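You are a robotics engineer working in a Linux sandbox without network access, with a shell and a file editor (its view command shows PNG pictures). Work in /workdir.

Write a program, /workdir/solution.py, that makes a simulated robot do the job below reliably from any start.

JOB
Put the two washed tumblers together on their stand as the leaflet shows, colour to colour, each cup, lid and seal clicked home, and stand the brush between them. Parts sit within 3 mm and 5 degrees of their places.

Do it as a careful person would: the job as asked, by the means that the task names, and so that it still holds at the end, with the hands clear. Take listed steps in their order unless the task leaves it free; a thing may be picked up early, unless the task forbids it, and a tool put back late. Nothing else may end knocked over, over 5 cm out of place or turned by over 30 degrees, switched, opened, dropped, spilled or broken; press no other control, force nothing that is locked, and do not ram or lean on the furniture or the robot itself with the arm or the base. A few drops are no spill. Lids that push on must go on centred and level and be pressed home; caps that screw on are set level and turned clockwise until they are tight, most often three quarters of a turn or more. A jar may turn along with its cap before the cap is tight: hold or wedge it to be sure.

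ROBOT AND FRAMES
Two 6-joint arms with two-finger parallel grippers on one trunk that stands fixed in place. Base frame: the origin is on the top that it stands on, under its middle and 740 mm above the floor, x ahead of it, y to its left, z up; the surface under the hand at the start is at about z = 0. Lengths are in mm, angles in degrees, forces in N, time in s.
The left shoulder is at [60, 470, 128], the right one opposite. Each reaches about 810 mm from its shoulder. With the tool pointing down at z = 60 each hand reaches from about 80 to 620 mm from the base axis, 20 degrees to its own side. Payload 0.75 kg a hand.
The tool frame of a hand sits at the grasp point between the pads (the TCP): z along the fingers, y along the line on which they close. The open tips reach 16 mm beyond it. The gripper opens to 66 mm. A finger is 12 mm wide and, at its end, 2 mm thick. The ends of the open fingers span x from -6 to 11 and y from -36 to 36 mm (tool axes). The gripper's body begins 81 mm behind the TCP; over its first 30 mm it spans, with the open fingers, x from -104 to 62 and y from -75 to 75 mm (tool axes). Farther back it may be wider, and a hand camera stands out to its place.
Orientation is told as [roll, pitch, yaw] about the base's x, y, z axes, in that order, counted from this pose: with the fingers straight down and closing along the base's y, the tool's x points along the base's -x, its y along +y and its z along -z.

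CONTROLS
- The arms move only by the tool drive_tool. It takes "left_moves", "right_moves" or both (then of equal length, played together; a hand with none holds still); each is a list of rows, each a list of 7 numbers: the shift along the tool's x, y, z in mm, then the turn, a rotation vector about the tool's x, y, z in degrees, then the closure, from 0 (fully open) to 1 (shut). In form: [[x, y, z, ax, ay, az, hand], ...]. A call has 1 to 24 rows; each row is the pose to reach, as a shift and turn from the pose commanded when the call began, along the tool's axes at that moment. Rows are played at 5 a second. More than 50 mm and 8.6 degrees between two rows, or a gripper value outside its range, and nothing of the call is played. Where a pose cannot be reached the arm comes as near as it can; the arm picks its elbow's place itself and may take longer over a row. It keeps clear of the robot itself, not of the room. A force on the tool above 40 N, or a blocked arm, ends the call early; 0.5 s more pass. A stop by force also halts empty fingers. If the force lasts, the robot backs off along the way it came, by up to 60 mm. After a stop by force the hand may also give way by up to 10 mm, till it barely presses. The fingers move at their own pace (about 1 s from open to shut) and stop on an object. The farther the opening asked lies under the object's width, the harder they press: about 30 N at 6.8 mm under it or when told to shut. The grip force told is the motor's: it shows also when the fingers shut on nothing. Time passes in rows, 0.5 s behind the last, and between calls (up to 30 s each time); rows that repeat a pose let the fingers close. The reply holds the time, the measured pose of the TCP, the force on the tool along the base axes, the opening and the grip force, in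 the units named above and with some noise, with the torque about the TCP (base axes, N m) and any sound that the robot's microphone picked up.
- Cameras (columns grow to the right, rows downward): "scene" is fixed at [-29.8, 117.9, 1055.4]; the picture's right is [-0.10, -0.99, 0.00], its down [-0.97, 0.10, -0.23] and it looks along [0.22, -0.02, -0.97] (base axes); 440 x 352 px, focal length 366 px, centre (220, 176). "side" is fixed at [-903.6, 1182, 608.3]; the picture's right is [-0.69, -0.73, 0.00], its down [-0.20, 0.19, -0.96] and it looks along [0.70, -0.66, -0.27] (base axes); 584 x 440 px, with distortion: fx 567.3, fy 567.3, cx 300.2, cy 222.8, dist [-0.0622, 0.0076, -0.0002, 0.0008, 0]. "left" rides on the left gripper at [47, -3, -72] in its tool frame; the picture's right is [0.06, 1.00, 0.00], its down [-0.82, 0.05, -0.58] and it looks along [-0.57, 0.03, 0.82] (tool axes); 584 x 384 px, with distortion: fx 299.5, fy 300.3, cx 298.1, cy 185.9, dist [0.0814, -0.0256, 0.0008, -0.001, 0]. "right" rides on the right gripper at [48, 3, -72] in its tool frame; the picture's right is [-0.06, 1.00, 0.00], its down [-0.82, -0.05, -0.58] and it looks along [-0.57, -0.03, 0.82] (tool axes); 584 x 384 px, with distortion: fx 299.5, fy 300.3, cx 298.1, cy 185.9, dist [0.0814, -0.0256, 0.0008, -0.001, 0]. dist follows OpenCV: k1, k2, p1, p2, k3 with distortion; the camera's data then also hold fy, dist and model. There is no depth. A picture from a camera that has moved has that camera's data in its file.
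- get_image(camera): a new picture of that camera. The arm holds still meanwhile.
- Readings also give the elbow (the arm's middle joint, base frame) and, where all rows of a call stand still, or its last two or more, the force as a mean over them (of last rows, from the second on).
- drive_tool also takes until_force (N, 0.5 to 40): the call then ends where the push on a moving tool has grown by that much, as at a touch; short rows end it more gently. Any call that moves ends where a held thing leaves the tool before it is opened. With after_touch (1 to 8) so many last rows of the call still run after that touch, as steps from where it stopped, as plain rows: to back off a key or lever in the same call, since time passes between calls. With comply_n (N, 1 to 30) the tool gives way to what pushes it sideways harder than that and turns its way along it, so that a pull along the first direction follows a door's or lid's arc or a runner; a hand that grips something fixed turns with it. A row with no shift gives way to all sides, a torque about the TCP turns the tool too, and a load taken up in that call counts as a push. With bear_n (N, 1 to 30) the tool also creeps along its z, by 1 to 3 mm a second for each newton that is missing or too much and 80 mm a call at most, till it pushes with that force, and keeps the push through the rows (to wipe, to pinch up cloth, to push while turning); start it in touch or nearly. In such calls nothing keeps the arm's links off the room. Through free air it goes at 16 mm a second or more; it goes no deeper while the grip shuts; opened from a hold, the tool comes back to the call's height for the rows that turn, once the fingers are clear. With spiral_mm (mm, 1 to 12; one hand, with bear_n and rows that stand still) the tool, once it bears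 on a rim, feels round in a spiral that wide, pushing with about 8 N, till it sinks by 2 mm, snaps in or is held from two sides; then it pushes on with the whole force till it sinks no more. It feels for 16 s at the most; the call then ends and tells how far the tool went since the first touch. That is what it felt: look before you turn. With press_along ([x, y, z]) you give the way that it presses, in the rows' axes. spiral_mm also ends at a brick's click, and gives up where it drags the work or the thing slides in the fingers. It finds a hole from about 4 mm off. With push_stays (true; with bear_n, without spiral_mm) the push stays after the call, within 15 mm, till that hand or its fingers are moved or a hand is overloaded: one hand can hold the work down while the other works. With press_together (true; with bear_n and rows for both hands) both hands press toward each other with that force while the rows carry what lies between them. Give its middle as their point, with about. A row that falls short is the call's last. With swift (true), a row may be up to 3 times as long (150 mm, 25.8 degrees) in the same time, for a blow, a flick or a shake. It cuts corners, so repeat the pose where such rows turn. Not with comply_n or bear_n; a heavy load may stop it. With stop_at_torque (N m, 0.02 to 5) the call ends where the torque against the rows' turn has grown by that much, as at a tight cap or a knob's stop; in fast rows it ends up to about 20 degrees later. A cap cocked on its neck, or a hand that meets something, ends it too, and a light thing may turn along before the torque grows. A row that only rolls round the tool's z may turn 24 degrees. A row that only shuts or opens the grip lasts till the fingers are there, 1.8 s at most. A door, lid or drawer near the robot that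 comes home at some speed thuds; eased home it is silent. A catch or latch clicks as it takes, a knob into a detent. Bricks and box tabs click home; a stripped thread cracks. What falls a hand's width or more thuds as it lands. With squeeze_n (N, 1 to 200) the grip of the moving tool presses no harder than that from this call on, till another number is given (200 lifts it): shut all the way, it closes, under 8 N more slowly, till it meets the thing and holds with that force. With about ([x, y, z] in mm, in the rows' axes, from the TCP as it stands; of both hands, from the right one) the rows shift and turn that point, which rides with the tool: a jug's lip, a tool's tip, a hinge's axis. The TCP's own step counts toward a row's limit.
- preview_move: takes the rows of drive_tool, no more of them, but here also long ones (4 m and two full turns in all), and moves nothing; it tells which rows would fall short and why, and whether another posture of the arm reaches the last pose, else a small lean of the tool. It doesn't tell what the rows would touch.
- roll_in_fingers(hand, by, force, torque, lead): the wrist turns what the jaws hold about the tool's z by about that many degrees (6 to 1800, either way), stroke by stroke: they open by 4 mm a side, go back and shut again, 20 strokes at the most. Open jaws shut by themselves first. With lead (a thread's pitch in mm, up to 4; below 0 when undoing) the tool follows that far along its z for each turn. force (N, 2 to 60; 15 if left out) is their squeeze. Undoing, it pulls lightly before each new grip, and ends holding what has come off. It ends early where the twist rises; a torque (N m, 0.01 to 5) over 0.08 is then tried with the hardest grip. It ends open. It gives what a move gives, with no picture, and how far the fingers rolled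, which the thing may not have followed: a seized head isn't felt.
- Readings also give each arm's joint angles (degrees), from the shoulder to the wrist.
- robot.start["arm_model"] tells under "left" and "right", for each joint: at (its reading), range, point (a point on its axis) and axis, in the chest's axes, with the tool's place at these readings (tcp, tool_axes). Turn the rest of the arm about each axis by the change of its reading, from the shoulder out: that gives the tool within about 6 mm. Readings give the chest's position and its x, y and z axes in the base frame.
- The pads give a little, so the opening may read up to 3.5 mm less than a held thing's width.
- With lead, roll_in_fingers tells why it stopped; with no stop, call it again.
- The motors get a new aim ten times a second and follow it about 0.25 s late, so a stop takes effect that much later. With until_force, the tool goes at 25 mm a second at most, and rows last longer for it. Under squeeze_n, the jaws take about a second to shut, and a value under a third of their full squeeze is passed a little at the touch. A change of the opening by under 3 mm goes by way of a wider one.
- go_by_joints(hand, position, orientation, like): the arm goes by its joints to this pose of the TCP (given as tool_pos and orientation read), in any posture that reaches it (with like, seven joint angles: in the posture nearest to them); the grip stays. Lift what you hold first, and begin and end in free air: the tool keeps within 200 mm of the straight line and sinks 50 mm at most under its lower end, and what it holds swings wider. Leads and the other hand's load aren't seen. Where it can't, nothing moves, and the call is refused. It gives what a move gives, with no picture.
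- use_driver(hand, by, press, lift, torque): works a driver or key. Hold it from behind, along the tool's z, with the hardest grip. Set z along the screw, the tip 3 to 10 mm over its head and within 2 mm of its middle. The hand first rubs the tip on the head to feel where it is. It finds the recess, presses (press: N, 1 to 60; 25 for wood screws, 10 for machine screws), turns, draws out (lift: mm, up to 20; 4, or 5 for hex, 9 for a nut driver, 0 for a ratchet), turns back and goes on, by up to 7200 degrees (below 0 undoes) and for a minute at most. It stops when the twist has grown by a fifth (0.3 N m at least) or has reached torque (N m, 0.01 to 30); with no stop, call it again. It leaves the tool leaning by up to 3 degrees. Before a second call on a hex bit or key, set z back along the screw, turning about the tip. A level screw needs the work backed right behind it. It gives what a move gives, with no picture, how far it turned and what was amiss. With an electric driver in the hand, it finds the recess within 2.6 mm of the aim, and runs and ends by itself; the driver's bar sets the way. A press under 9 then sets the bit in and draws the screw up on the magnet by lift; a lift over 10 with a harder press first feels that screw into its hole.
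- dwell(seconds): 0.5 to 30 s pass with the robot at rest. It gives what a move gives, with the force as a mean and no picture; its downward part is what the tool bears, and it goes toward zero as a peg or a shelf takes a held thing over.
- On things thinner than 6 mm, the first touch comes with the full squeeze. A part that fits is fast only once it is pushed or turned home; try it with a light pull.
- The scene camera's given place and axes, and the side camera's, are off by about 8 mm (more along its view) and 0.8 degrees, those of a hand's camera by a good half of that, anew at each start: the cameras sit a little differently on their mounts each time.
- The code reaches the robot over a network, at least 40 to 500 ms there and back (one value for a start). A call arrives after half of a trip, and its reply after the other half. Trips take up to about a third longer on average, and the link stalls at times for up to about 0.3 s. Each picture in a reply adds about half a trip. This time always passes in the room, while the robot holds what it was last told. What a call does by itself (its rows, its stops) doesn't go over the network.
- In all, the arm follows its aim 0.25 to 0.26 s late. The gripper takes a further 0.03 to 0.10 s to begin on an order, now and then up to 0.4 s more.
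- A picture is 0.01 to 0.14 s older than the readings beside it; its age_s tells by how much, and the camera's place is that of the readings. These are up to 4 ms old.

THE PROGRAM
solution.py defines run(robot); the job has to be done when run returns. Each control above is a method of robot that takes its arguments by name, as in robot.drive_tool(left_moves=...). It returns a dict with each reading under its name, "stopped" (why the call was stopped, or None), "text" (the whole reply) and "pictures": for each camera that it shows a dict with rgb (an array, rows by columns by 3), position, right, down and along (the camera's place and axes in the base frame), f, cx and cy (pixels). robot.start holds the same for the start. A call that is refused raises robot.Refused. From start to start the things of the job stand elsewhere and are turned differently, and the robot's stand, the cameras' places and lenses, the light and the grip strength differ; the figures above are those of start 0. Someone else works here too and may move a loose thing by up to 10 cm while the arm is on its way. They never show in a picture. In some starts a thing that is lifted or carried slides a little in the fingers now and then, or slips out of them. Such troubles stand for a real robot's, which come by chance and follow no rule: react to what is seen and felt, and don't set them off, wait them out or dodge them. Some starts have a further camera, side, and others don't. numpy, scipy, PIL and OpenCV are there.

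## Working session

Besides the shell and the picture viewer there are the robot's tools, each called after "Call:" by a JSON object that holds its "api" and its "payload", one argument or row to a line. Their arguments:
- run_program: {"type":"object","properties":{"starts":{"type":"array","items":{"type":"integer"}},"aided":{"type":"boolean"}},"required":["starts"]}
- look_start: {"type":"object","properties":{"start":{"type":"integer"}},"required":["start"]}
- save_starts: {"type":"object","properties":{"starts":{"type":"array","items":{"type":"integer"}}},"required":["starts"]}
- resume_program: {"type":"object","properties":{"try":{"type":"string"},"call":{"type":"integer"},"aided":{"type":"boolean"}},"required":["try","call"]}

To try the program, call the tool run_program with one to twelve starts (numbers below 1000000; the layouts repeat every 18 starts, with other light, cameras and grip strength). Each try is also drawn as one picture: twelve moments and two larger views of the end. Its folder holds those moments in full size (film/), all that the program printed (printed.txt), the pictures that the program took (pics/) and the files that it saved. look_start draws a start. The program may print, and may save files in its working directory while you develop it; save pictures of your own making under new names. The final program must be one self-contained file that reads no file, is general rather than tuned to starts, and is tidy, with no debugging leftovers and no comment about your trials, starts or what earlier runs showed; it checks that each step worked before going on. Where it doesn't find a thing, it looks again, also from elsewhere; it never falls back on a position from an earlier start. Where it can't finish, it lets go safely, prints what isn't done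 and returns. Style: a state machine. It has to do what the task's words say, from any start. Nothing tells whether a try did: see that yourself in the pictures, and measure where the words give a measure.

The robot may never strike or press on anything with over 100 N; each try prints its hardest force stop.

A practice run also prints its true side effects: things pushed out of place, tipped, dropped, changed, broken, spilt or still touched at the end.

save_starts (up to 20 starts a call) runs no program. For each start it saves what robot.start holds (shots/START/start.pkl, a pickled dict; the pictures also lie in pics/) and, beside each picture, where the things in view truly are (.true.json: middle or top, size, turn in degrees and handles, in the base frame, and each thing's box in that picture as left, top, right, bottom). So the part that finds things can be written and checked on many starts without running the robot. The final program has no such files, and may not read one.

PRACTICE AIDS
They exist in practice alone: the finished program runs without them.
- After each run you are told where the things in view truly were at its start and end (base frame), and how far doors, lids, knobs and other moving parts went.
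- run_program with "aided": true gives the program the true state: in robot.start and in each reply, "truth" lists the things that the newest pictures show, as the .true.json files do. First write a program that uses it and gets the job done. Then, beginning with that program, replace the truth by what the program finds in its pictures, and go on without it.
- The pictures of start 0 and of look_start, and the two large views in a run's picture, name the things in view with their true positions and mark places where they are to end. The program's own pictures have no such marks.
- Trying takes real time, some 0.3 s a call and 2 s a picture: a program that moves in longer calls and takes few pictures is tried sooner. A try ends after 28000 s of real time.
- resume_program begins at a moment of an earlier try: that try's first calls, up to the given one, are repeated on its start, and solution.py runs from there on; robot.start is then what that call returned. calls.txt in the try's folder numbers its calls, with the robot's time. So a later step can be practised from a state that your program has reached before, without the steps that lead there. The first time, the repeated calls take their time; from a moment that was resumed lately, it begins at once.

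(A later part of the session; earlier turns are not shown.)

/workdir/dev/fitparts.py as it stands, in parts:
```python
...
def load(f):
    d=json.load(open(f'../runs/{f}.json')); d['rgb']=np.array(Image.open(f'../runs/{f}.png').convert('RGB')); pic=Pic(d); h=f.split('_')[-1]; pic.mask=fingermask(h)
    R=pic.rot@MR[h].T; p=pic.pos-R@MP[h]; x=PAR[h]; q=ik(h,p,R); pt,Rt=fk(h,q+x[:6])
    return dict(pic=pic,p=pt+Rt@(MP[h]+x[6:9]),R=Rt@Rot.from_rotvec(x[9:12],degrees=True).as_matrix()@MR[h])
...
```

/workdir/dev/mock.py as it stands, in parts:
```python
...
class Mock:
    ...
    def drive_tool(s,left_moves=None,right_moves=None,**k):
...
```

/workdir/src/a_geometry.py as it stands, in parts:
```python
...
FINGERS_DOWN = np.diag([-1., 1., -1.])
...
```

```bash
cd /workdir
cat > dev/xbase.py <<'E'

class X:
    def __init__(s,robot,side=None):
        s.robot=robot; s.r=robot.start; s.side=side or ('left' if s.r['left_gripper_force']>10 else 'right'); s.g=1. if s.r[s.side+'_gripper_force']>10 else 1-s.r[s.side+'_grip_width']/66
    def R(s): return Rotation.from_euler('xyz',s.r[s.side+'_orientation'],degrees=True).as_matrix()@FINGERS_DOWN
    def mv(s,d,rot=(0,0,0),n=1,tag='',g=None,quiet=False,**k):
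        if g is not None: s.g=g
        v=s.R().T@np.array(d,float); w=s.R().T@np.array(rot,float); side=s.side
        r=s.r=s.robot.drive_tool(**{side+'_moves':[[*(v*i/n).tolist(),*(w*i/n).tolist(),float(np.clip(s.g,0,1))] for i in range(1,n+1)]},**k)
        if not quiet or r.get('heard'): print(tag,*np.round(d,1),*([] if not any(rot) else rot),'|',*r[side+'_tool_pos'],'|',*r[side+'_orientation'],'| F',*r[side+'_contact_force'],'| T',*r[side+'_ft_torque'],'w',r[side+'_grip_width'],r['stopped'] or '',str(r.get('heard','')).upper())
        return str(r.get('heard',''))
    def see(s,tag,c):
        r=s.robot.get_image(camera='scene')
        print('  SEE',tag,' '.join(f"{t['name'].split()[-1]}({t['centre'][0]:.0f},{t['centre'][1]:.0f},{t['centre'][2]:.0f})t{t['tilt']}" for t in r['truth'] if t['name'].startswith(c) and t['centre'][2]>22))
E
cat src/a_geometry.py dev/xbase.py > solution.py; cat >> solution.py <<'E'
def run(robot):
    x=X(robot); c='orange'
    for i in range(12):
        x.mv((0,.0,-3),tag='press')
        if x.r['right_contact_force'][2]>30: break
    x.see('pressed',c)
    for j in range(i+1): x.mv((0,0,3),quiet=True)
    x.mv((0,0,42),n=8,tag='lift'); x.see('lifted',c)
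    x.mv((0,0,-36),n=12,tag='down'); x.see('down',c)
    for i in range(14):
        if 'snap' in x.mv((0,0,-2),tag='press'): break
    x.see('pressed',c)
    x.mv((0,0,2*i+8),n=6,tag='lift'); x.see('lifted',c)
E
```

```text
(no output)
```

Call:
{"api": "resume_program", "payload": {
  "try": "010_start1",
  "call": 217,
  "aided": true
}}

```text
start 1: the program ran to its end; ended at 403 s after 46 calls; force stops 0; side effects: tu orange lid is still touched; picture: runs/013_start1/film.png
truly, at the start (base frame, mm): tumbler stand middle [316.0, 58.0, 29.0], turned -94.0 degrees; teal silicone boot middle [131.0, -65.0, 15.0], turned 16.0 degrees; teal straw middle [270.0, -390.0, 18.0], turned -72.0 degrees; orange silicone boot middle [434.0, -24.0, 15.0], turned -132.0 degrees; orange straw middle [242.0, -306.0, 18.0], turned -72.0 degrees; straw brush middle [274.0, -341.0, 19.0], turned -72.0 degrees; teal tumbler middle [438.0, 196.0, 53.0], turned -122.0 degrees; teal tumbler lid middle [176.0, 207.0, 11.0], turned -137.0 degrees; teal straw seal middle [358.0, 336.0, 10.0], turned 15.0 degrees; orange tumbler middle [459.0, 291.0, 53.0], turned -91.0 degrees; orange tumbler lid middle [408.0, -189.0, 11.0], turned 67.0 degrees; orange straw seal middle [346.0, -102.0, 10.0], turned -141.0 degrees; leaflet middle [613.0, 54.0, 133.0], turned -91.0 degrees; straw rest middle [256.0, -348.0, 10.0], turned -72.0 degrees
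truly, at the end (base frame, mm): tumbler stand middle [316.0, 57.0, 29.0], turned -94.0 degrees; teal silicone boot middle [314.0, 114.0, 27.0], turned 43.0 degrees; teal straw middle [270.0, -390.0, 18.0], turned -72.0 degrees; orange silicone boot middle [305.0, 1.0, 27.0], turned -132.0 degrees; orange straw middle [242.0, -306.0, 18.0], turned -72.0 degrees; straw brush middle [274.0, -341.0, 19.0], turned -72.0 degrees; teal tumbler middle [314.0, 114.0, 69.0], turned -126.0 degrees; teal tumbler lid middle [314.0, 114.0, 123.0], turned -124.0 degrees; teal straw seal middle [358.0, 336.0, 10.0], turned 15.0 degrees; orange tumbler middle [305.0, 0.0, 83.0], turned -119.0 degrees; orange tumbler lid middle [305.0, -1.0, 137.0], turned 96.0 degrees; orange straw seal middle [346.0, -102.0, 10.0], turned -141.0 degrees; leaflet middle [613.0, 54.0, 133.0], turned -91.0 degrees; straw rest middle [256.0, -348.0, 10.0], turned -72.0 degrees
1.1 -1.1 15.8 | T -0.03 0.21 0.03 w 58.0  
press 0.0 0.0 -3.0 | 311.4 5.2 131.6 | -4.8 -10.1 74.3 | F -0.1 -0.8 17.1 | T -0.07 0.18 0.01 w 58.0  
press 0.0 0.0 -3.0 | 311.5 5.4 131.5 | -4.9 -10.4 74.3 | F 0.1 -0.9 16.8 | T -0.08 0.2 0.02 w 58.0  
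press 0.0 0.0 -3.0 | 311.8 6.3 131.1 | -4.9 -10.7 74.3 | F -1.2 -1.4 20.7 | T -0.05 0.14 0.02 w 58.0  
press 0.0 0.0 -3.0 | 311.6 6.2 130.3 | -5.0 -11.1 74.3 | F -1.1 -2.7 21.2 | T -0.01 0.09 0.03 w 58.0  
press 0.0 0.0 -3.0 | 311.9 6.3 129.3 | -5.0 -11.3 74.3 | F -2.3 -2.1 23.3 | T -0.05 0.18 -0.01 w 58.0  
  SEE pressed boot(306,3,27)t1 tumbler(307,4,69)t2 lid(308,6,123)t2
lift 0 0 42 | 310.1 -0.9 169.0 | -4.5 -6.9 74.0 | F -1.3 -2.0 -2.9 | T 0.03 -0.05 -0.02 w 58.0  
  SEE lifted boot(305,1,27)t0 tumbler(304,-1,108)t1 lid(305,-2,163)t1
down 0 0 -36 | 311.7 2.6 150.3 | -4.7 -8.7 74.2 | F -1.1 0.6 11.0 | T -0.12 0.03 0.02 w 58.0  
  SEE down boot(306,3,27)t0 tumbler(306,1,85)t1 lid(306,0,140)t1
press 0 0 -2 | 311.1 1.1 142.9 | -4.6 -8.1 74.2 | F 0.4 1.0 -0.8 | T -0.02 0.02 -0.01 w 58.0  
press 0 0 -2 | 311.2 1.4 141.0 | -4.6 -8.1 74.2 | F -0.2 0.1 -0.4 | T -0.07 0.04 0.01 w 58.0  
press 0 0 -2 | 311.1 1.3 138.4 | -4.6 -8.1 74.2 | F 0.1 0.8 0.1 | T -0.01 0.06 0.02 w 58.0  
press 0 0 -2 | 310.8 1.3 136.2 | -4.6 -8.0 74.2 | F -0.2 1.0 0.1 | T -0.05 0.02 -0.04 w 58.0  
press 0 0 -2 | 311.1 1.6 134.9 | -4.6 -8.0 74.2 | F -0.1 0.6 -0.1 | T -0.02 0.03 0.0 w 58.0  
press 0 0 -2 | 310.8 1.1 132.1 | -4.6 -8.0 74.2 | F 0.7 1.3 0.2 | T -0.02 0.01 0.01 w 58.0  
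press 0 0 -2 | 311.0 1.5 131.7 | -4.6 -8.1 74.2 | F 0.0 0.8 0.3 | T -0.1 0.04 0.05 w 58.0  
press 0 0 -2 | 311.3 1.6 129.2 | -4.6 -8.2 74.2 | F 0.9 1.2 2.8 | T -0.17 0.07 -0.01 w 58.0  
press 0 0 -2 | 311.2 2.6 129.1 | -4.6 -8.5 74.2 | F 0.3 2.9 3.9 | T -0.13 0.07 0.02 w 58.0  
press 0 0 -2 | 311.5 3.0 128.8 | -4.7 -8.6 74.2 | F 0.7 2.2 7.2 | T -0.13 0.06 0.02 w 58.0  
press 0 0 -2 | 311.6 3.5 128.7 | -4.7 -9.0 74.3 | F 1.0 1.1 11.4 | T -0.13 0.06 0.01 w 58.0  
press 0 0 -2 | 311.4 3.9 128.7 | -4.8 -9.1 74.3 | F -0.1 0.9 11.3 | T -0.14 0.09 0.0 w 58.0  
press 0 0 -2 | 311.5 4.3 128.8 | -4.8 -9.3 74.3 | F -1.2 0.3 13.1 | T -0.16 0.11 0.02 w 58.0  
press 0 0 -2 | 311.4 4.3 128.8 | -4.8 -9.6 74.3 | F -0.9 -0.2 14.2 | T -0.11 0.11 0.01 w 58.0  
  SEE pressed boot(306,3,27)t0 tumbler(307,3,68)t0 lid(307,4,123)t0
lift 0 0 34 | 310.5 -0.1 142.7 | -4.5 -7.4 73.9 | F -1.0 -2.6 -2.8 | T 0.13 -0.06 0.01 w 57.7  
  SEE lifted boot(305,1,27)t1 tumbler(305,0,82)t1 lid(305,-1,137)t1
```

```bash
cd /workdir; cat runs/$(ls runs | tail -1)/printed.txt
```

```text
press 0.0 0.0 -3.0 | 310.1 1.3 131.7 | -4.4 -7.6 74.0 | F 1.1 1.2 0.6 | T -0.12 0.13 0.01 w 58.0  
press 0.0 0.0 -3.0 | 310.6 2.2 131.4 | -4.4 -8.0 74.1 | F 0.5 0.9 7.0 | T -0.09 0.16 -0.01 w 58.0  
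press 0.0 0.0 -3.0 | 310.6 2.9 131.5 | -4.5 -8.4 74.2 | F 0.1 1.4 9.1 | T -0.09 0.19 0.0 w 58.0  
press 0.0 0.0 -3.0 | 310.5 2.9 131.4 | -4.6 -8.7 74.2 | F 0.1 -0.4 10.0 | T -0.07 0.18 0.03 w 58.0  
press 0.0 0.0 -3.0 | 310.5 3.1 131.3 | -4.6 -9.0 74.2 | F 0.1 1.5 12.0 | T -0.11 0.18 0.03 w 58.0  
press 0.0 0.0 -3.0 | 310.7 3.9 131.4 | -4.7 -9.4 74.2 | F -0.6 -0.3 13.6 | T -0.12 0.26 0.04 w 58.0  
press 0.0 0.0 -3.0 | 310.9 4.6 131.2 | -4.7 -9.7 74.2 | F -1.1 -1.1 15.8 | T -0.03 0.21 0.03 w 58.0  
press 0.0 0.0 -3.0 | 311.4 5.2 131.6 | -4.8 -10.1 74.3 | F -0.1 -0.8 17.1 | T -0.07 0.18 0.01 w 58.0  
press 0.0 0.0 -3.0 | 311.5 5.4 131.5 | -4.9 -10.4 74.3 | F 0.1 -0.9 16.8 | T -0.08 0.2 0.02 w 58.0  
press 0.0 0.0 -3.0 | 311.8 6.3 131.1 | -4.9 -10.7 74.3 | F -1.2 -1.4 20.7 | T -0.05 0.14 0.02 w 58.0  
press 0.0 0.0 -3.0 | 311.6 6.2 130.3 | -5.0 -11.1 74.3 | F -1.1 -2.7 21.2 | T -0.01 0.09 0.03 w 58.0  
press 0.0 0.0 -3.0 | 311.9 6.3 129.3 | -5.0 -11.3 74.3 | F -2.3 -2.1 23.3 | T -0.05 0.18 -0.01 w 58.0  
  SEE pressed boot(306,3,27)t1 tumbler(307,4,69)t2 lid(308,6,123)t2
lift 0 0 42 | 310.1 -0.9 169.0 | -4.5 -6.9 74.0 | F -1.3 -2.0 -2.9 | T 0.03 -0.05 -0.02 w 58.0  
  SEE lifted boot(305,1,27)t0 tumbler(304,-1,108)t1 lid(305,-2,163)t1
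down 0 0 -36 | 311.7 2.6 150.3 | -4.7 -8.7 74.2 | F -1.1 0.6 11.0 | T -0.12 0.03 0.02 w 58.0  
  SEE down boot(306,3,27)t0 tumbler(306,1,85)t1 lid(306,0,140)t1
press 0 0 -2 | 311.1 1.1 142.9 | -4.6 -8.1 74.2 | F 0.4 1.0 -0.8 | T -0.02 0.02 -0.01 w 58.0  
press 0 0 -2 | 311.2 1.4 141.0 | -4.6 -8.1 74.2 | F -0.2 0.1 -0.4 | T -0.07 0.04 0.01 w 58.0  
press 0 0 -2 | 311.1 1.3 138.4 | -4.6 -8.1 74.2 | F 0.1 0.8 0.1 | T -0.01 0.06 0.02 w 58.0  
press 0 0 -2 | 310.8 1.3 136.2 | -4.6 -8.0 74.2 | F -0.2 1.0 0.1 | T -0.05 0.02 -0.04 w 58.0  
press 0 0 -2 | 311.1 1.6 134.9 | -4.6 -8.0 74.2 | F -0.1 0.6 -0.1 | T -0.02 0.03 0.0 w 58.0  
press 0 0 -2 | 310.8 1.1 132.1 | -4.6 -8.0 74.2 | F 0.7 1.3 0.2 | T -0.02 0.01 0.01 w 58.0  
press 0 0 -2 | 311.0 1.5 131.7 | -4.6 -8.1 74.2 | F 0.0 0.8 0.3 | T -0.1 0.04 0.05 w 58.0  
press 0 0 -2 | 311.3 1.6 129.2 | -4.6 -8.2 74.2 | F 0.9 1.2 2.8 | T -0.17 0.07 -0.01 w 58.0  
press 0 0 -2 | 311.2 2.6 129.1 | -4.6 -8.5 74.2 | F 0.3 2.9 3.9 | T -0.13 0.07 0.02 w 58.0  
press 0 0 -2 | 311.5 3.0 128.8 | -4.7 -8.6 74.2 | F 0.7 2.2 7.2 | T -0.13 0.06 0.02 w 58.0  
press 0 0 -2 | 311.6 3.5 128.7 | -4.7 -9.0 74.3 | F 1.0 1.1 11.4 | T -0.13 0.06 0.01 w 58.0  
press 0 0 -2 | 311.4 3.9 128.7 | -4.8 -9.1 74.3 | F -0.1 0.9 11.3 | T -0.14 0.09 0.0 w 58.0  
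press 0 0 -2 | 311.5 4.3 128.8 | -4.8 -9.3 74.3 | F -1.2 0.3 13.1 | T -0.16 0.11 0.02 w 58.0  
press 0 0 -2 | 311.4 4.3 128.8 | -4.8 -9.6 74.3 | F -0.9 -0.2 14.2 | T -0.11 0.11 0.01 w 58.0  
  SEE pressed boot(306,3,27)t0 tumbler(307,3,68)t0 lid(307,4,123)t0
lift 0 0 34 | 310.5 -0.1 142.7 | -4.5 -7.4 73.9 | F -1.0 -2.6 -2.8 | T 0.13 -0.06 0.01 w 57.7  
  SEE lifted boot(305,1,27)t1 tumbler(305,0,82)t1 lid(305,-1,137)t1
```

```bash
cd /workdir; cat src/a_geometry.py dev/xbase.py > solution.py; cat >> solution.py <<'E'
def run(robot):
    x=X(robot); c='orange'
    x.see('start',c)
    x.mv((0,0,12),n=4,tag='lift'); x.see('lifted',c)
    x.mv((0,0,-16),n=6,tag='down'); x.mv((0,0,-4),tag='press'); x.mv((0,0,-4),tag='press'); x.see('down',c)
    for i in range(14):
        h=x.mv((2,0,0),tag='side')
        if i%3==2 or h: x.see('side',c)
        if 'pop' in h: break
    x.mv((-2*i-2,0,0),n=6,tag='back'); x.see('back',c)
    for i in range(6):
        if 'snap' in x.mv((0,0,-3),tag='press'): break
    x.see('pressed',c)
    x.mv((0,0,3*i+3+24),n=6,tag='lift'); x.see('lifted',c)
E
```

```text
(no output)
```

Call:
{"api": "resume_program", "payload": {
  "try": "010_start1",
  "call": 126,
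  "aided": true
}}

```text
start 1: the program ran to its end; ended at 255 s after 36 calls; force stops 0; side effects: tu orange cup is still touched; picture: runs/014_start1/film.png
truly, at the start (base frame, mm): tumbler stand middle [316.0, 58.0, 29.0], turned -94.0 degrees; teal silicone boot middle [131.0, -65.0, 15.0], turned 16.0 degrees; teal straw middle [270.0, -390.0, 18.0], turned -72.0 degrees; orange silicone boot middle [434.0, -24.0, 15.0], turned -132.0 degrees; orange straw middle [242.0, -306.0, 18.0], turned -72.0 degrees; straw brush middle [274.0, -341.0, 19.0], turned -72.0 degrees; teal tumbler middle [438.0, 196.0, 53.0], turned -122.0 degrees; teal tumbler lid middle [176.0, 207.0, 11.0], turned -137.0 degrees; teal straw seal middle [358.0, 336.0, 10.0], turned 15.0 degrees; orange tumbler middle [459.0, 291.0, 53.0], turned -91.0 degrees; orange tumbler lid middle [408.0, -189.0, 11.0], turned 67.0 degrees; orange straw seal middle [346.0, -102.0, 10.0], turned -141.0 degrees; leaflet middle [613.0, 54.0, 133.0], turned -91.0 degrees; straw rest middle [256.0, -348.0, 10.0], turned -72.0 degrees
truly, at the end (base frame, mm): tumbler stand middle [316.0, 56.0, 29.0], turned -94.0 degrees; teal silicone boot middle [315.0, 113.0, 27.0], turned 47.0 degrees; teal straw middle [270.0, -390.0, 18.0], turned -72.0 degrees; orange silicone boot middle [306.0, 3.0, 41.0], turned -130.0 degrees; orange straw middle [242.0, -306.0, 18.0], turned -72.0 degrees; straw brush middle [274.0, -341.0, 19.0], turned -72.0 degrees; teal tumbler middle [315.0, 113.0, 69.0], turned -122.0 degrees; teal tumbler lid middle [176.0, 207.0, 11.0], turned -137.0 degrees; teal straw seal middle [358.0, 336.0, 10.0], turned 15.0 degrees; orange tumbler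 middle [306.0, 2.0, 83.0], turned -117.0 degrees; orange tumbler lid middle [408.0, -189.0, 11.0], turned 67.0 degrees; orange straw seal middle [346.0, -102.0, 10.0], turned -141.0 degrees; straw rest middle [256.0, -348.0, 10.0], turned -72.0 degrees; leaflet middle [613.0, 54.0, 133.0], turned -91.0 degrees
5 -9.0 -64.7 | F -1.4 1.7 6.7 | T 0.23 0.1 0.02 w 56.5  
  SEE down boot(306,1,27)t1 tumbler(306,1,69)t1
side 2 0 0 | 308.4 0.6 114.3 | 2.6 -9.1 -64.6 | F -1.7 2.9 5.6 | T 0.03 0.0 -0.01 w 56.5  
side 2 0 0 | 308.5 0.4 114.3 | 2.6 -9.0 -64.7 | F -3.1 5.5 4.2 | T 0.08 0.04 0.0 w 56.5  
side 2 0 0 | 308.7 0.3 114.3 | 2.6 -9.0 -64.9 | F -2.9 4.9 4.6 | T 0.02 0.04 0.03 w 56.5  
  SEE side boot(306,1,27)t1 tumbler(307,1,69)t1
side 2 0 0 | 309.1 -0.1 114.5 | 2.5 -9.0 -65.1 | F -4.8 6.0 4.2 | T 0.06 0.08 -0.03 w 56.5  
side 2 0 0 | 310.1 -1.2 114.7 | 2.5 -8.9 -65.2 | F -5.1 6.4 4.5 | T 0.08 0.13 -0.03 w 56.5  
side 2 0 0 | 310.4 -1.4 114.7 | 2.4 -8.9 -65.3 | F -4.9 5.7 6.2 | T 0.1 0.16 0.0 w 56.5  
  SEE side boot(307,1,28)t2 tumbler(308,-1,70)t2
side 2 0 0 | 311.4 -2.7 115.1 | 2.4 -9.1 -65.4 | F -5.7 6.3 5.6 | T 0.06 0.16 -0.02 w 56.5  
side 2 0 0 | 311.9 -3.2 115.2 | 2.3 -9.1 -65.5 | F -6.9 6.3 6.7 | T 0.08 0.2 -0.03 w 56.5  
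side 2 0 0 | 312.4 -4.0 115.2 | 2.2 -9.2 -65.5 | F -6.1 5.2 6.7 | T 0.06 0.21 -0.02 w 56.5  
  SEE side boot(307,1,29)t4 tumbler(309,-2,70)t4
side 2 0 0 | 313.1 -5.0 115.7 | 2.2 -9.3 -65.6 | F -5.2 5.6 7.6 | T 0.01 0.25 0.0 w 56.5  
side 2 0 0 | 313.9 -5.8 115.9 | 2.1 -9.3 -65.6 | F -6.3 5.4 6.7 | T -0.02 0.25 0.0 w 56.5  
side 2 0 0 | 314.5 -6.7 115.9 | 2.1 -9.3 -65.7 | F -5.6 4.7 6.6 | T -0.02 0.28 -0.01 w 56.5  
  SEE side boot(307,0,30)t7 tumbler(310,-3,71)t7
side 2 0 0 | 315.3 -7.2 116.2 | 2.0 -9.3 -65.8 | F -6.3 3.7 6.4 | T -0.01 0.31 0.0 w 56.5  
side 2 0 0 | 316.0 -7.8 116.2 | 1.9 -9.3 -65.8 | F -6.8 3.9 5.5 | T -0.06 0.32 0.03 w 56.5  
back -28 0 0 | 310.7 -1.9 114.3 | 2.6 -9.6 -64.7 | F 0.9 -2.2 8.7 | T -0.06 -0.04 -0.02 w 56.5  
  SEE back boot(307,1,28)t2 tumbler(308,0,70)t2
press 0 0 -3 | 309.9 -1.1 114.2 | 2.6 -9.7 -64.6 | F -0.2 -0.2 10.8 | T 0.03 0.01 0.0 w 56.5  
press 0 0 -3 | 309.9 -1.1 114.1 | 2.7 -9.9 -64.6 | F -0.6 1.5 12.6 | T 0.16 0.06 0.02 w 56.5  
press 0 0 -3 | 309.9 -1.2 114.0 | 2.7 -10.1 -64.6 | F -1.2 1.9 15.9 | T 0.22 0.08 0.04 w 56.5  
press 0 0 -3 | 310.2 -1.8 113.8 | 2.7 -10.5 -64.7 | F -1.9 3.2 16.7 | T 0.18 0.07 0.06 w 56.5  
press 0 0 -3 | 310.0 -1.5 113.7 | 2.7 -10.8 -64.7 | F -2.2 3.1 18.1 | T 0.22 0.09 0.01 w 56.5  
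press 0 0 -3 | 310.1 -1.9 113.6 | 2.7 -11.1 -64.7 | F -2.3 3.8 20.1 | T 0.2 0.11 0.0 w 56.5  
  SEE pressed boot(307,0,28)t2 tumbler(308,-1,69)t2
lift 0 0 42 | 307.9 1.9 127.0 | 2.7 -8.1 -64.5 | F -1.3 2.8 -1.5 | T -0.02 -0.1 0.0 w 56.5  
  SEE lifted boot(306,3,41)t0 tumbler(306,2,83)t0
```

```bash
cd /workdir; cat runs/$(ls runs | tail -1)/printed.txt | head -14
```

```text
  SEE start boot(306,2,27)t0 tumbler(306,2,69)t0
lift 0 0 12 | 306.9 2.6 121.9 | 2.5 -7.3 -64.6 | F -1.0 1.9 -2.6 | T -0.07 -0.04 0.0 w 56.5  
  SEE lifted boot(305,3,35)t0 tumbler(305,3,77)t0
down 0 0 -16 | 308.6 -0.0 122.4 | 2.5 -9.1 -64.7 | F -0.5 1.2 10.1 | T 0.17 0.18 -0.05 w 56.5  
press 0 0 -4 | 308.5 0.4 117.1 | 2.6 -9.0 -64.7 | F 0.9 -0.6 -0.2 | T 0.06 0.06 0.0 w 56.5  
press 0 0 -4 | 308.3 0.8 114.3 | 2.5 -9.0 -64.7 | F -1.4 1.7 6.7 | T 0.23 0.1 0.02 w 56.5  
  SEE down boot(306,1,27)t1 tumbler(306,1,69)t1
side 2 0 0 | 308.4 0.6 114.3 | 2.6 -9.1 -64.6 | F -1.7 2.9 5.6 | T 0.03 0.0 -0.01 w 56.5  
side 2 0 0 | 308.5 0.4 114.3 | 2.6 -9.0 -64.7 | F -3.1 5.5 4.2 | T 0.08 0.04 0.0 w 56.5  
side 2 0 0 | 308.7 0.3 114.3 | 2.6 -9.0 -64.9 | F -2.9 4.9 4.6 | T 0.02 0.04 0.03 w 56.5  
  SEE side boot(306,1,27)t1 tumbler(307,1,69)t1
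side 2 0 0 | 309.1 -0.1 114.5 | 2.5 -9.0 -65.1 | F -4.8 6.0 4.2 | T 0.06 0.08 -0.03 w 56.5  
side 2 0 0 | 310.1 -1.2 114.7 | 2.5 -8.9 -65.2 | F -5.1 6.4 4.5 | T 0.08 0.13 -0.03 w 56.5  
side 2 0 0 | 310.4 -1.4 114.7 | 2.4 -8.9 -65.3 | F -4.9 5.7 6.2 | T 0.1 0.16 0.0 w 56.5  
```

```bash
cd /workdir; python3 - <<'E'
import pickle,numpy as np
L=pickle.load(open('runs/010_start1/log.pkl','rb'))
for n,k,kw,r in L:
    if 183<=n<=191 or 209<=n<=217 or 238<=n<=245 or 265<=n<=272:
        s='left' if 'left_moves' in kw else 'right'
        c='teal' if s=='left' else 'orange'
        print(n,np.round(kw[s+'_moves'][-1],1),len(kw[s+'_moves']),r[s+'_tool_pos'],r[s+'_orientation'],r[s+'_contact_force'],r[s+'_ft_torque'],r.get('heard',''),' '.join(f"{t['name'].split()[-1][:3]}({t['centre'][0]:.0f},{t['centre'][1]:.0f},{t['centre'][2]:.0f})t{t['tilt']}y{t['yaw']:.0f}" for t in r['truth'] if t['name'].startswith(c) and t['centre'][2]>22))
E
```

```text
183 [-0.3 -0.3  6.7  0.1 -0.7  0.1  1. ] 2 [319.0, 114.4, 137.7] [0.0, -17.7, -49.6] [2.1, -1.6, 9.4] [0.22, -0.09, 0.03]  boo(315,113,27)t1y44 tum(315,114,69)t1y-126 lid(316,115,127)t6y-125
184 [ 1.4  1.2  4.8 -0.  -0.  -0.1  1. ] 2 [318.3, 112.8, 134.9] [-0.2, -18.0, -49.8] [-0.4, -0.1, 11.8] [0.01, -0.08, -0.05]  boo(315,113,27)t0y44 tum(315,113,69)t0y-126 lid(315,113,124)t2y-124
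185 [ 2.5  0.7  0.6 -0.2  0.7  0.1  1. ] 2 [318.3, 112.8, 134.7] [-0.3, -18.1, -49.8] [0.6, -1.0, 15.1] [-0.03, -0.03, -0.02]  boo(315,113,27)t0y44 tum(315,113,69)t0y-126 lid(315,113,124)t2y-124
186 [ 3.5  0.2  3.7 -0.1  0.8  0.   1. ] 1 [318.1, 113.3, 133.6] [-0.1, -17.9, -50.0] [0.0, -1.6, 14.9] [-0.2, -0.13, -0.04] snap, pop boo(315,113,27)t0y44 tum(315,114,68)t0y-126 lid(315,114,123)t0y-124
187 [ 3.4  0.2  3.7 -0.1  0.8  0.   1. ] 1 [318.1, 113.5, 133.6] [-0.1, -17.9, -49.7] [1.8, -4.1, 21.1] [0.05, -0.14, 0.01] snap boo(315,113,27)t0y44 tum(315,114,68)t0y-126 lid(315,114,123)t0y-124
188 [ 3.4  0.2  3.7 -0.1  0.8  0.   1. ] 1 [317.8, 114.3, 133.4] [-0.1, -17.7, -49.7] [2.2, -4.1, 24.5] [-0.16, -0.08, -0.03]  boo(315,113,27)t0y44 tum(315,114,68)t1y-126 lid(315,115,123)t1y-124
189 [ 3.4  0.2  3.7 -0.1  0.8  0.   1. ] 1 [317.7, 114.4, 133.4] [-0.1, -17.7, -49.7] [3.6, -5.3, 26.8] [0.09, -0.05, 0.0]  boo(315,113,27)t0y44 tum(315,114,68)t1y-126 lid(315,115,123)t1y-124
190 [ 3.4  0.2  3.7 -0.1  0.8  0.   1. ] 1 [317.2, 115.2, 132.6] [0.0, -17.4, -49.8] [2.6, -4.9, 25.4] [-0.09, -0.09, -0.01]  boo(315,114,27)t1y44 tum(315,115,68)t1y-126 lid(314,116,123)t1y-124
191 [-24.3  -3.7 -32.9   0.8  -6.5   0.2   1. ] 1 [316.9, 115.4, 133.0] [-0.1, -17.3, -49.9] [-0.6, 1.1, -0.5] [0.01, -0.05, 0.0]  boo(314,114,28)t1y44 tum(314,115,69)t1y-126 lid(314,116,124)t1y-124
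209 [ 3.   1.7 20.7 -0.3  1.7 -0.1  1. ] 4 [310.4, 1.6, 139.7] [-4.4, -7.9, 74.0] [-0.2, 0.4, 0.1] [-0.04, -0.01, 0.05]  boo(306,2,27)t0y-132 tum(306,2,69)t0y-118 lid(305,1,128)t0y96
210 [ 0.7  0.4  4.9 -0.  -0.  -0.   1. ] 2 [310.4, 1.6, 136.1] [-4.4, -7.9, 74.0] [-0.8, -1.1, 3.3] [-0.06, 0.05, -0.01]  boo(306,2,27)t0y-132 tum(306,2,69)t0y-118 lid(305,1,124)t0y96
211 [ 0.1  0.   0.5  0.  -0.  -0.   1. ] 1 [310.5, 2.0, 136.0] [-4.4, -8.0, 74.0] [-0.1, 1.1, 6.1] [-0.12, 0.1, 0.0]  boo(306,2,27)t0y-132 tum(306,2,69)t0y-118 lid(306,2,124)t0y96
212 [ 2.2  0.6  5.2 -0.1  0.8 -0.   1. ] 1 [310.3, 2.3, 134.6] [-4.4, -8.1, 74.0] [-0.4, -0.7, 8.1] [0.01, 0.04, -0.01] snap, pop boo(306,2,27)t0y-132 tum(306,2,68)t0y-118 lid(305,2,123)t0y96
213 [ 2.2  0.6  5.2 -0.1  0.8 -0.   1. ] 1 [310.3, 2.1, 134.6] [-4.4, -8.1, 74.0] [0.8, -0.1, 12.1] [0.03, 0.01, 0.01]  boo(306,2,27)t0y-132 tum(306,2,68)t0y-118 lid(305,2,123)t0y96
214 [ 2.2  0.6  5.2 -0.1  0.8 -0.   1. ] 1 [310.2, 2.0, 134.5] [-4.4, -8.0, 74.0] [0.5, -0.1, 15.9] [0.17, -0.04, 0.01]  boo(306,2,27)t0y-132 tum(305,2,68)t0y-118 lid(305,2,123)t0y96
215 [ 2.2  0.6  5.2 -0.1  0.8 -0.   1. ] 1 [310.2, 1.9, 134.3] [-4.4, -8.0, 74.0] [1.1, 2.6, 21.2] [-0.03, 0.08, 0.04]  boo(306,2,27)t0y-132 tum(305,2,68)t0y-118 lid(305,2,123)t0y96
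216 [ 2.2  0.6  5.2 -0.1  0.8 -0.   1. ] 1 [310.0, 0.5, 131.6] [-4.3, -7.5, 74.0] [-0.6, -0.1, 19.3] [0.12, -0.03, 0.0]  boo(306,2,27)t0y-132 tum(305,1,68)t1y-118 lid(305,1,123)t1y96
217 [-10.   -4.6 -33.    0.9  -4.6   0.2   1. ] 1 [310.1, 0.8, 131.3] [-4.3, -7.5, 74.0] [-0.6, -0.7, 2.7] [-0.02, 0.05, -0.01]  boo(306,2,27)t0y-132 tum(305,1,68)t0y-118 lid(305,1,123)t0y96
238 [ 1.8 -1.8 10.2  0.5  0.2  0.1  1. ] 3 [317.5, 113.3, 157.2] [0.8, 1.0, -48.8] [1.5, -1.9, 2.3] [0.08, 0.03, 0.02]  boo(314,114,27)t0y43 tum(314,114,69)t0y-126 lid(314,114,123)t0y-124 sea(312,114,141)t1y-15
239 [-0.4  2.8  5.5 -0.4  0.  -0.1  1. ] 2 [318.0, 113.8, 152.9] [0.8, 0.8, -48.8] [0.8, -0.3, 0.9] [0.06, -0.01, 0.03]  boo(314,114,27)t0y43 tum(314,114,69)t0y-126 lid(314,114,123)t0y-124 sea(313,115,137)t1y-15
240 [ 0.1  0.   0.6 -0.   0.1  0.   1. ] 1 [318.7, 114.4, 151.8] [0.8, 1.0, -48.8] [-0.3, 0.6, 2.4] [-0.11, -0.09, -0.01] snap boo(314,114,27)t1y43 tum(314,114,69)t1y-126 lid(314,115,124)t1y-124 sea(314,115,136)t1y-15
241 [ 0.9  0.1  3.9 -0.1  0.6  0.   1. ] 1 [318.8, 114.4, 151.8] [0.8, 1.0, -48.8] [0.5, -0.7, 7.2] [0.16, 0.01, 0.0]  boo(314,114,27)t1y43 tum(314,115,69)t1y-126 lid(314,115,123)t1y-124 sea(314,115,136)t1y-15
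242 [ 0.9  0.1  3.9 -0.1  0.6  0.   1. ] 1 [318.9, 114.4, 151.3] [0.8, 1.0, -48.8] [0.4, -2.3, 11.0] [0.09, 0.03, 0.02] pop boo(314,114,27)t0y43 tum(314,114,68)t1y-126 lid(314,115,123)t1y-124 sea(314,115,136)t1y-15
243 [ 0.9  0.1  3.9 -0.1  0.6  0.   1. ] 1 [318.8, 114.6, 151.0] [0.8, 1.0, -48.8] [0.0, -0.2, 14.3] [-0.01, -0.06, 0.01]  boo(314,114,27)t0y43 tum(314,115,68)t1y-126 lid(314,115,123)t1y-124 sea(314,115,135)t1y-15
244 [ 0.9  0.1  3.9 -0.1  0.6  0.   1. ] 1 [318.6, 114.6, 151.0] [0.8, 1.0, -48.9] [0.8, -0.5, 17.9] [0.03, -0.02, -0.01]  boo(314,114,27)t0y43 tum(314,115,68)t1y-126 lid(314,115,123)t1y-124 sea(314,115,135)t1y-15
245 [ -4.   -0.8 -22.3   0.7  -3.5  -0.    1. ] 1 [318.5, 114.5, 151.2] [0.8, 1.0, -48.9] [0.2, 0.6, 3.9] [0.11, -0.03, -0.02]  boo(314,114,27)t0y43 tum(314,115,69)t1y-126 lid(314,115,123)t1y-124 sea(314,115,136)t1y-15
265 [-0.5  0.6 -8.3  0.  -1.7 -0.1  1. ] 3 [311.0, 2.7, 152.1] [-4.0, -7.3, 74.0] [1.8, 4.9, 0.5] [-0.05, -0.03, 0.01]  boo(306,2,27)t0y-132 tum(305,1,69)t0y-118 lid(305,1,123)t0y96 sea(305,1,140)t1y-125
266 [ 0.7 -0.3  4.8  0.2  0.   0.   1. ] 2 [310.9, 2.7, 148.9] [-4.1, -7.7, 74.0] [3.3, 4.4, 2.3] [-0.07, -0.01, 0.02]  boo(306,2,27)t0y-132 tum(305,1,68)t0y-118 lid(305,1,123)t0y96 sea(306,1,137)t1y-125
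267 [ 0.3  0.1  0.9 -0.   0.1 -0.   1. ] 1 [310.8, 2.7, 148.9] [-4.1, -7.7, 74.0] [1.6, 4.4, 1.6] [-0.07, 0.0, -0.02]  boo(306,2,27)t0y-132 tum(305,1,68)t0y-118 lid(305,1,123)t0y96 sea(305,1,137)t1y-125
268 [ 2.   0.5  5.2 -0.1  0.8 -0.   1. ] 1 [310.9, 2.4, 148.9] [-4.1, -7.7, 74.0] [1.7, 2.2, 1.3] [0.01, 0.0, 0.02]  boo(306,2,27)t0y-132 tum(305,1,68)t0y-118 lid(305,1,123)t0y96 sea(306,1,137)t1y-125
269 [ 2.   0.5  5.2 -0.1  0.8 -0.   1. ] 1 [310.5, 1.7, 148.4] [-4.0, -7.5, 74.0] [1.8, 3.4, 6.7] [-0.06, 0.01, -0.03]  boo(306,2,27)t0y-132 tum(305,1,68)t0y-118 lid(305,1,123)t0y96 sea(305,0,136)t1y-125
270 [ 2.   0.5  5.2 -0.1  0.8 -0.   1. ] 1 [310.6, 0.9, 148.4] [-4.0, -7.3, 74.0] [0.8, 1.0, 8.6] [0.01, -0.02, -0.01]  boo(305,2,27)t0y-131 tum(305,1,69)t1y-118 lid(305,0,123)t1y96 sea(305,-1,136)t0y-125
271 [ 1.9  0.5  5.2 -0.1  0.8 -0.   1. ] 1 [310.7, 0.8, 148.4] [-4.0, -7.2, 74.0] [2.0, 1.9, 10.4] [-0.02, 0.03, 0.01]  boo(305,1,27)t0y-131 tum(305,1,69)t1y-118 lid(305,0,123)t1y96 sea(305,-1,136)t0y-125
272 [ -6.9  -1.4 -17.9   0.3  -2.7  -0.1   1. ] 1 [310.7, 1.0, 148.6] [-4.0, -7.3, 74.0] [-0.7, -1.6, 0.2] [0.07, -0.05, -0.01]  boo(305,1,27)t0y-131 tum(305,1,69)t1y-118 lid(305,0,123)t1y96 sea(305,-1,136)t0y-125
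```

```bash
cd /workdir; cat > dev/xbase.py <<'E'

class X:
    def __init__(s,robot,c,side=None):
        s.c=c; s.robot=robot; s.r=robot.start; s.side=side or ('left' if s.r['left_gripper_force']>10 else 'right'); s.g=1. if s.r[s.side+'_gripper_force']>10 else 1-s.r[s.side+'_grip_width']/66
    def R(s): return Rotation.from_euler('xyz',s.r[s.side+'_orientation'],degrees=True).as_matrix()@FINGERS_DOWN
    def F(s): return s.r[s.side+'_contact_force'][2]
    def mv(s,d,rot=(0,0,0),n=1,tag='',g=None,quiet=False,**k):
        if g is not None: s.g=g
        v=s.R().T@np.array(d,float); w=s.R().T@np.array(rot,float); side=s.side
        r=s.r=s.robot.drive_tool(**{side+'_moves':[[*(v*i/n).tolist(),*(w*i/n).tolist(),float(np.clip(s.g,0,1))] for i in range(1,n+1)]},**k)
        tr=' '.join(f"{t['name'].split()[-1][:3]}({t['centre'][0]:.0f},{t['centre'][1]:.0f},{t['centre'][2]:.0f})t{t['tilt']}" for t in r.get('truth',[]) if t['name'].startswith(s.c) and t['centre'][2]>22)
        if not quiet or r.get('heard'): print(tag,*np.round(d,1),*([] if not any(rot) else rot),'|',*r[side+'_tool_pos'],'| F',*r[side+'_contact_force'],'| T',*r[side+'_ft_torque'][:2],'w',r[side+'_grip_width'],r['stopped'] or '',tr,str(r.get('heard','')).upper())
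        return str(r.get('heard',''))
E
cat src/a_geometry.py dev/xbase.py > solution.py; cat >> solution.py <<'E'
def run(robot):
    x=X(robot,'orange'); robot.get_image(camera='scene')
    x.mv((0,0,0),n=3,g=0,tag='open'); x.mv((0,0,34),n=5,tag='up'); x.mv((0,0,0),n=3,g=1-54/66,tag='54')
    x.mv((0,0,-8),n=3,tag='down')
    for i in range(20):
        h=x.mv((0,0,-3),tag='press')
        if x.F()>28 or 'pop' in h: break
    x.mv((0,0,3*i+11),n=6,tag='up'); x.mv((0,0,0),n=3,g=0,tag='open'); x.mv((0,0,-34),n=6,tag='down'); x.mv((0,0,0),n=3,g=1,tag='grip')
    x.mv((0,0,14),n=4,tag='lift')
E
```

```text
(no output)
```

Call:
{"api": "resume_program", "payload": {
  "try": "010_start1",
  "call": 126,
  "aided": true
}}

```text
start 1: the program ran to its end; ended at 250 s after 24 calls; force stops 0; side effects: tu orange cup is still touched; picture: runs/015_start1/film.png
truly, at the start (base frame, mm): tumbler stand middle [316.0, 58.0, 29.0], turned -94.0 degrees; teal silicone boot middle [131.0, -65.0, 15.0], turned 16.0 degrees; teal straw middle [270.0, -390.0, 18.0], turned -72.0 degrees; orange silicone boot middle [434.0, -24.0, 15.0], turned -132.0 degrees; orange straw middle [242.0, -306.0, 18.0], turned -72.0 degrees; straw brush middle [274.0, -341.0, 19.0], turned -72.0 degrees; teal tumbler middle [438.0, 196.0, 53.0], turned -122.0 degrees; teal tumbler lid middle [176.0, 207.0, 11.0], turned -137.0 degrees; teal straw seal middle [358.0, 336.0, 10.0], turned 15.0 degrees; orange tumbler middle [459.0, 291.0, 53.0], turned -91.0 degrees; orange tumbler lid middle [408.0, -189.0, 11.0], turned 67.0 degrees; orange straw seal middle [346.0, -102.0, 10.0], turned -141.0 degrees; leaflet middle [613.0, 54.0, 133.0], turned -91.0 degrees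; straw rest middle [256.0, -348.0, 10.0], turned -72.0 degrees
truly, at the end (base frame, mm): tumbler stand middle [316.0, 57.0, 29.0], turned -94.0 degrees; teal silicone boot middle [314.0, 113.0, 27.0], turned 47.0 degrees; teal straw middle [270.0, -390.0, 18.0], turned -72.0 degrees; orange silicone boot middle [306.0, 2.0, 34.0], turned -131.0 degrees; orange straw middle [242.0, -306.0, 18.0], turned -72.0 degrees; straw brush middle [274.0, -341.0, 19.0], turned -72.0 degrees; teal tumbler middle [314.0, 113.0, 69.0], turned -123.0 degrees; teal tumbler lid middle [176.0, 207.0, 11.0], turned -137.0 degrees; teal straw seal middle [358.0, 336.0, 10.0], turned 15.0 degrees; orange tumbler middle [306.0, 2.0, 76.0], turned -118.0 degrees; orange tumbler lid middle [408.0, -189.0, 11.0], turned 67.0 degrees; orange straw seal middle [346.0, -102.0, 10.0], turned -141.0 degrees; straw rest middle [256.0, -348.0, 10.0], turned -72.0 degrees; leaflet middle [613.0, 54.0, 133.0], turned -91.0 degrees
open 0 0 0 | 308.0 1.2 114.3 | F 1.2 -2.4 0.7 | T 0.05 0.06 w 66.1  boo(306,2,27)t0 tum(306,2,69)t0 
up 0 0 34 | 307.7 2.6 138.9 | F -0.2 0.2 -1.9 | T -0.05 -0.06 w 66.1  boo(306,2,27)t0 tum(306,2,69)t0 
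54 0 0 0 | 308.1 2.0 143.7 | F -0.3 1.0 -1.4 | T -0.07 -0.1 w 53.9  boo(306,2,27)t0 tum(306,2,69)t0 
down 0 0 -8 | 308.9 0.3 141.6 | F 1.3 -4.1 0.0 | T 0.12 -0.01 w 53.9  boo(306,2,27)t0 tum(306,2,69)t0 
press 0 0 -3 | 308.8 0.4 138.8 | F 2.3 -3.5 0.9 | T 0.1 -0.03 w 53.9  boo(306,2,27)t0 tum(306,2,69)t0 
press 0 0 -3 | 308.7 0.1 138.0 | F 1.8 -3.3 4.5 | T 0.05 0.14 w 53.9  boo(306,2,27)t0 tum(306,2,69)t0 
press 0 0 -3 | 308.6 -0.5 138.2 | F 1.6 -0.9 6.5 | T 0.09 0.18 w 54.2  boo(306,2,27)t1 tum(306,1,69)t1 
press 0 0 -3 | 308.6 -0.5 138.2 | F 1.6 -0.7 8.3 | T 0.1 0.15 w 54.2  boo(306,1,27)t1 tum(306,1,69)t1 
press 0 0 -3 | 308.7 -0.6 138.2 | F 1.4 0.5 10.8 | T 0.05 0.16 w 54.2  boo(306,1,27)t1 tum(306,1,69)t1 
press 0 0 -3 | 308.9 -1.3 138.2 | F 0.3 0.2 12.4 | T 0.14 0.19 w 54.2  boo(306,1,27)t1 tum(306,0,69)t1 
press 0 0 -3 | 309.0 -1.5 138.2 | F 1.0 0.6 12.4 | T 0.11 0.21 w 54.2  boo(306,1,27)t1 tum(306,0,69)t1 
press 0 0 -3 | 309.3 -1.8 138.3 | F -0.3 0.3 14.9 | T 0.13 0.19 w 54.2  boo(306,1,27)t1 tum(306,0,69)t1 
press 0 0 -3 | 309.3 -1.8 138.3 | F -1.1 2.0 17.6 | T 0.17 0.25 w 54.2  boo(306,1,27)t1 tum(306,0,69)t1 
press 0 0 -3 | 309.3 -1.7 138.3 | F -1.2 2.9 18.2 | T 0.17 0.18 w 54.2  boo(306,1,27)t1 tum(306,0,69)t1 
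press 0 0 -3 | 309.6 -2.2 138.4 | F -2.2 2.6 21.0 | T 0.21 0.22 w 54.2  boo(306,0,28)t1 tum(307,-1,69)t1 
press 0 0 -3 | 310.1 -3.1 138.6 | F -1.1 3.7 23.7 | T 0.18 0.22 w 54.2  boo(306,0,28)t2 tum(307,-1,69)t2 
press 0 0 -3 | 310.1 -3.2 138.6 | F -2.1 3.7 25.6 | T 0.24 0.2 w 54.2  boo(306,0,28)t2 tum(307,-1,69)t2 
press 0 0 -3 | 310.6 -3.9 138.7 | F -2.7 4.4 29.1 | T 0.26 0.25 w 54.2  boo(306,0,28)t3 tum(307,-2,70)t3 
up 0 0 50 | 308.4 0.9 152.8 | F -2.4 4.0 -1.0 | T -0.06 -0.07 w 53.9  boo(306,1,27)t0 tum(306,1,69)t0 
open 0 0 0 | 308.5 0.7 153.1 | F -0.5 2.7 -1.8 | T 0.0 -0.01 w 66.1  boo(306,1,27)t0 tum(306,1,69)t0 
down 0 0 -34 | 309.3 -2.3 125.9 | F -0.1 0.2 0.3 | T 0.02 0.01 w 66.1  boo(306,1,27)t0 tum(306,1,69)t0 
grip 0 0 0 | 309.3 -2.0 124.8 | F 0.7 0.9 3.8 | T -0.03 0.14 w 56.3  boo(306,1,27)t0 tum(306,1,69)t0 
lift 0 0 14 | 308.5 -0.1 131.8 | F -1.7 3.7 -2.7 | T -0.08 -0.01 w 56.3  boo(306,2,34)t1 tum(306,2,76)t1
```

```bash
cd /workdir; cat runs/$(ls runs | tail -1)/printed.txt | head -12
cat src/a_geometry.py dev/xbase.py > solution.py; cat >> solution.py <<'E'
def run(robot):
    x=X(robot,'orange'); robot.get_image(camera='scene')
    for i in range(25):
        h=x.mv((0,0,-1),tag='press')
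        if 'snap' in h: break
    for j in range(10):
        h=x.mv((0,0,-2),tag='more')
        if 'pop' in h: break
    x.mv((0,0,i+2*j+14),n=8,tag='lift')
E
```

```text
open 0 0 0 | 308.0 1.2 114.3 | F 1.2 -2.4 0.7 | T 0.05 0.06 w 66.1  boo(306,2,27)t0 tum(306,2,69)t0 
up 0 0 34 | 307.7 2.6 138.9 | F -0.2 0.2 -1.9 | T -0.05 -0.06 w 66.1  boo(306,2,27)t0 tum(306,2,69)t0 
54 0 0 0 | 308.1 2.0 143.7 | F -0.3 1.0 -1.4 | T -0.07 -0.1 w 53.9  boo(306,2,27)t0 tum(306,2,69)t0 
down 0 0 -8 | 308.9 0.3 141.6 | F 1.3 -4.1 0.0 | T 0.12 -0.01 w 53.9  boo(306,2,27)t0 tum(306,2,69)t0 
press 0 0 -3 | 308.8 0.4 138.8 | F 2.3 -3.5 0.9 | T 0.1 -0.03 w 53.9  boo(306,2,27)t0 tum(306,2,69)t0 
press 0 0 -3 | 308.7 0.1 138.0 | F 1.8 -3.3 4.5 | T 0.05 0.14 w 53.9  boo(306,2,27)t0 tum(306,2,69)t0 
press 0 0 -3 | 308.6 -0.5 138.2 | F 1.6 -0.9 6.5 | T 0.09 0.18 w 54.2  boo(306,2,27)t1 tum(306,1,69)t1 
press 0 0 -3 | 308.6 -0.5 138.2 | F 1.6 -0.7 8.3 | T 0.1 0.15 w 54.2  boo(306,1,27)t1 tum(306,1,69)t1 
press 0 0 -3 | 308.7 -0.6 138.2 | F 1.4 0.5 10.8 | T 0.05 0.16 w 54.2  boo(306,1,27)t1 tum(306,1,69)t1 
press 0 0 -3 | 308.9 -1.3 138.2 | F 0.3 0.2 12.4 | T 0.14 0.19 w 54.2  boo(306,1,27)t1 tum(306,0,69)t1 
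press 0 0 -3 | 309.0 -1.5 138.2 | F 1.0 0.6 12.4 | T 0.11 0.21 w 54.2  boo(306,1,27)t1 tum(306,0,69)t1 
press 0 0 -3 | 309.3 -1.8 138.3 | F -0.3 0.3 14.9 | T 0.13 0.19 w 54.2  boo(306,1,27)t1 tum(306,0,69)t1 
```

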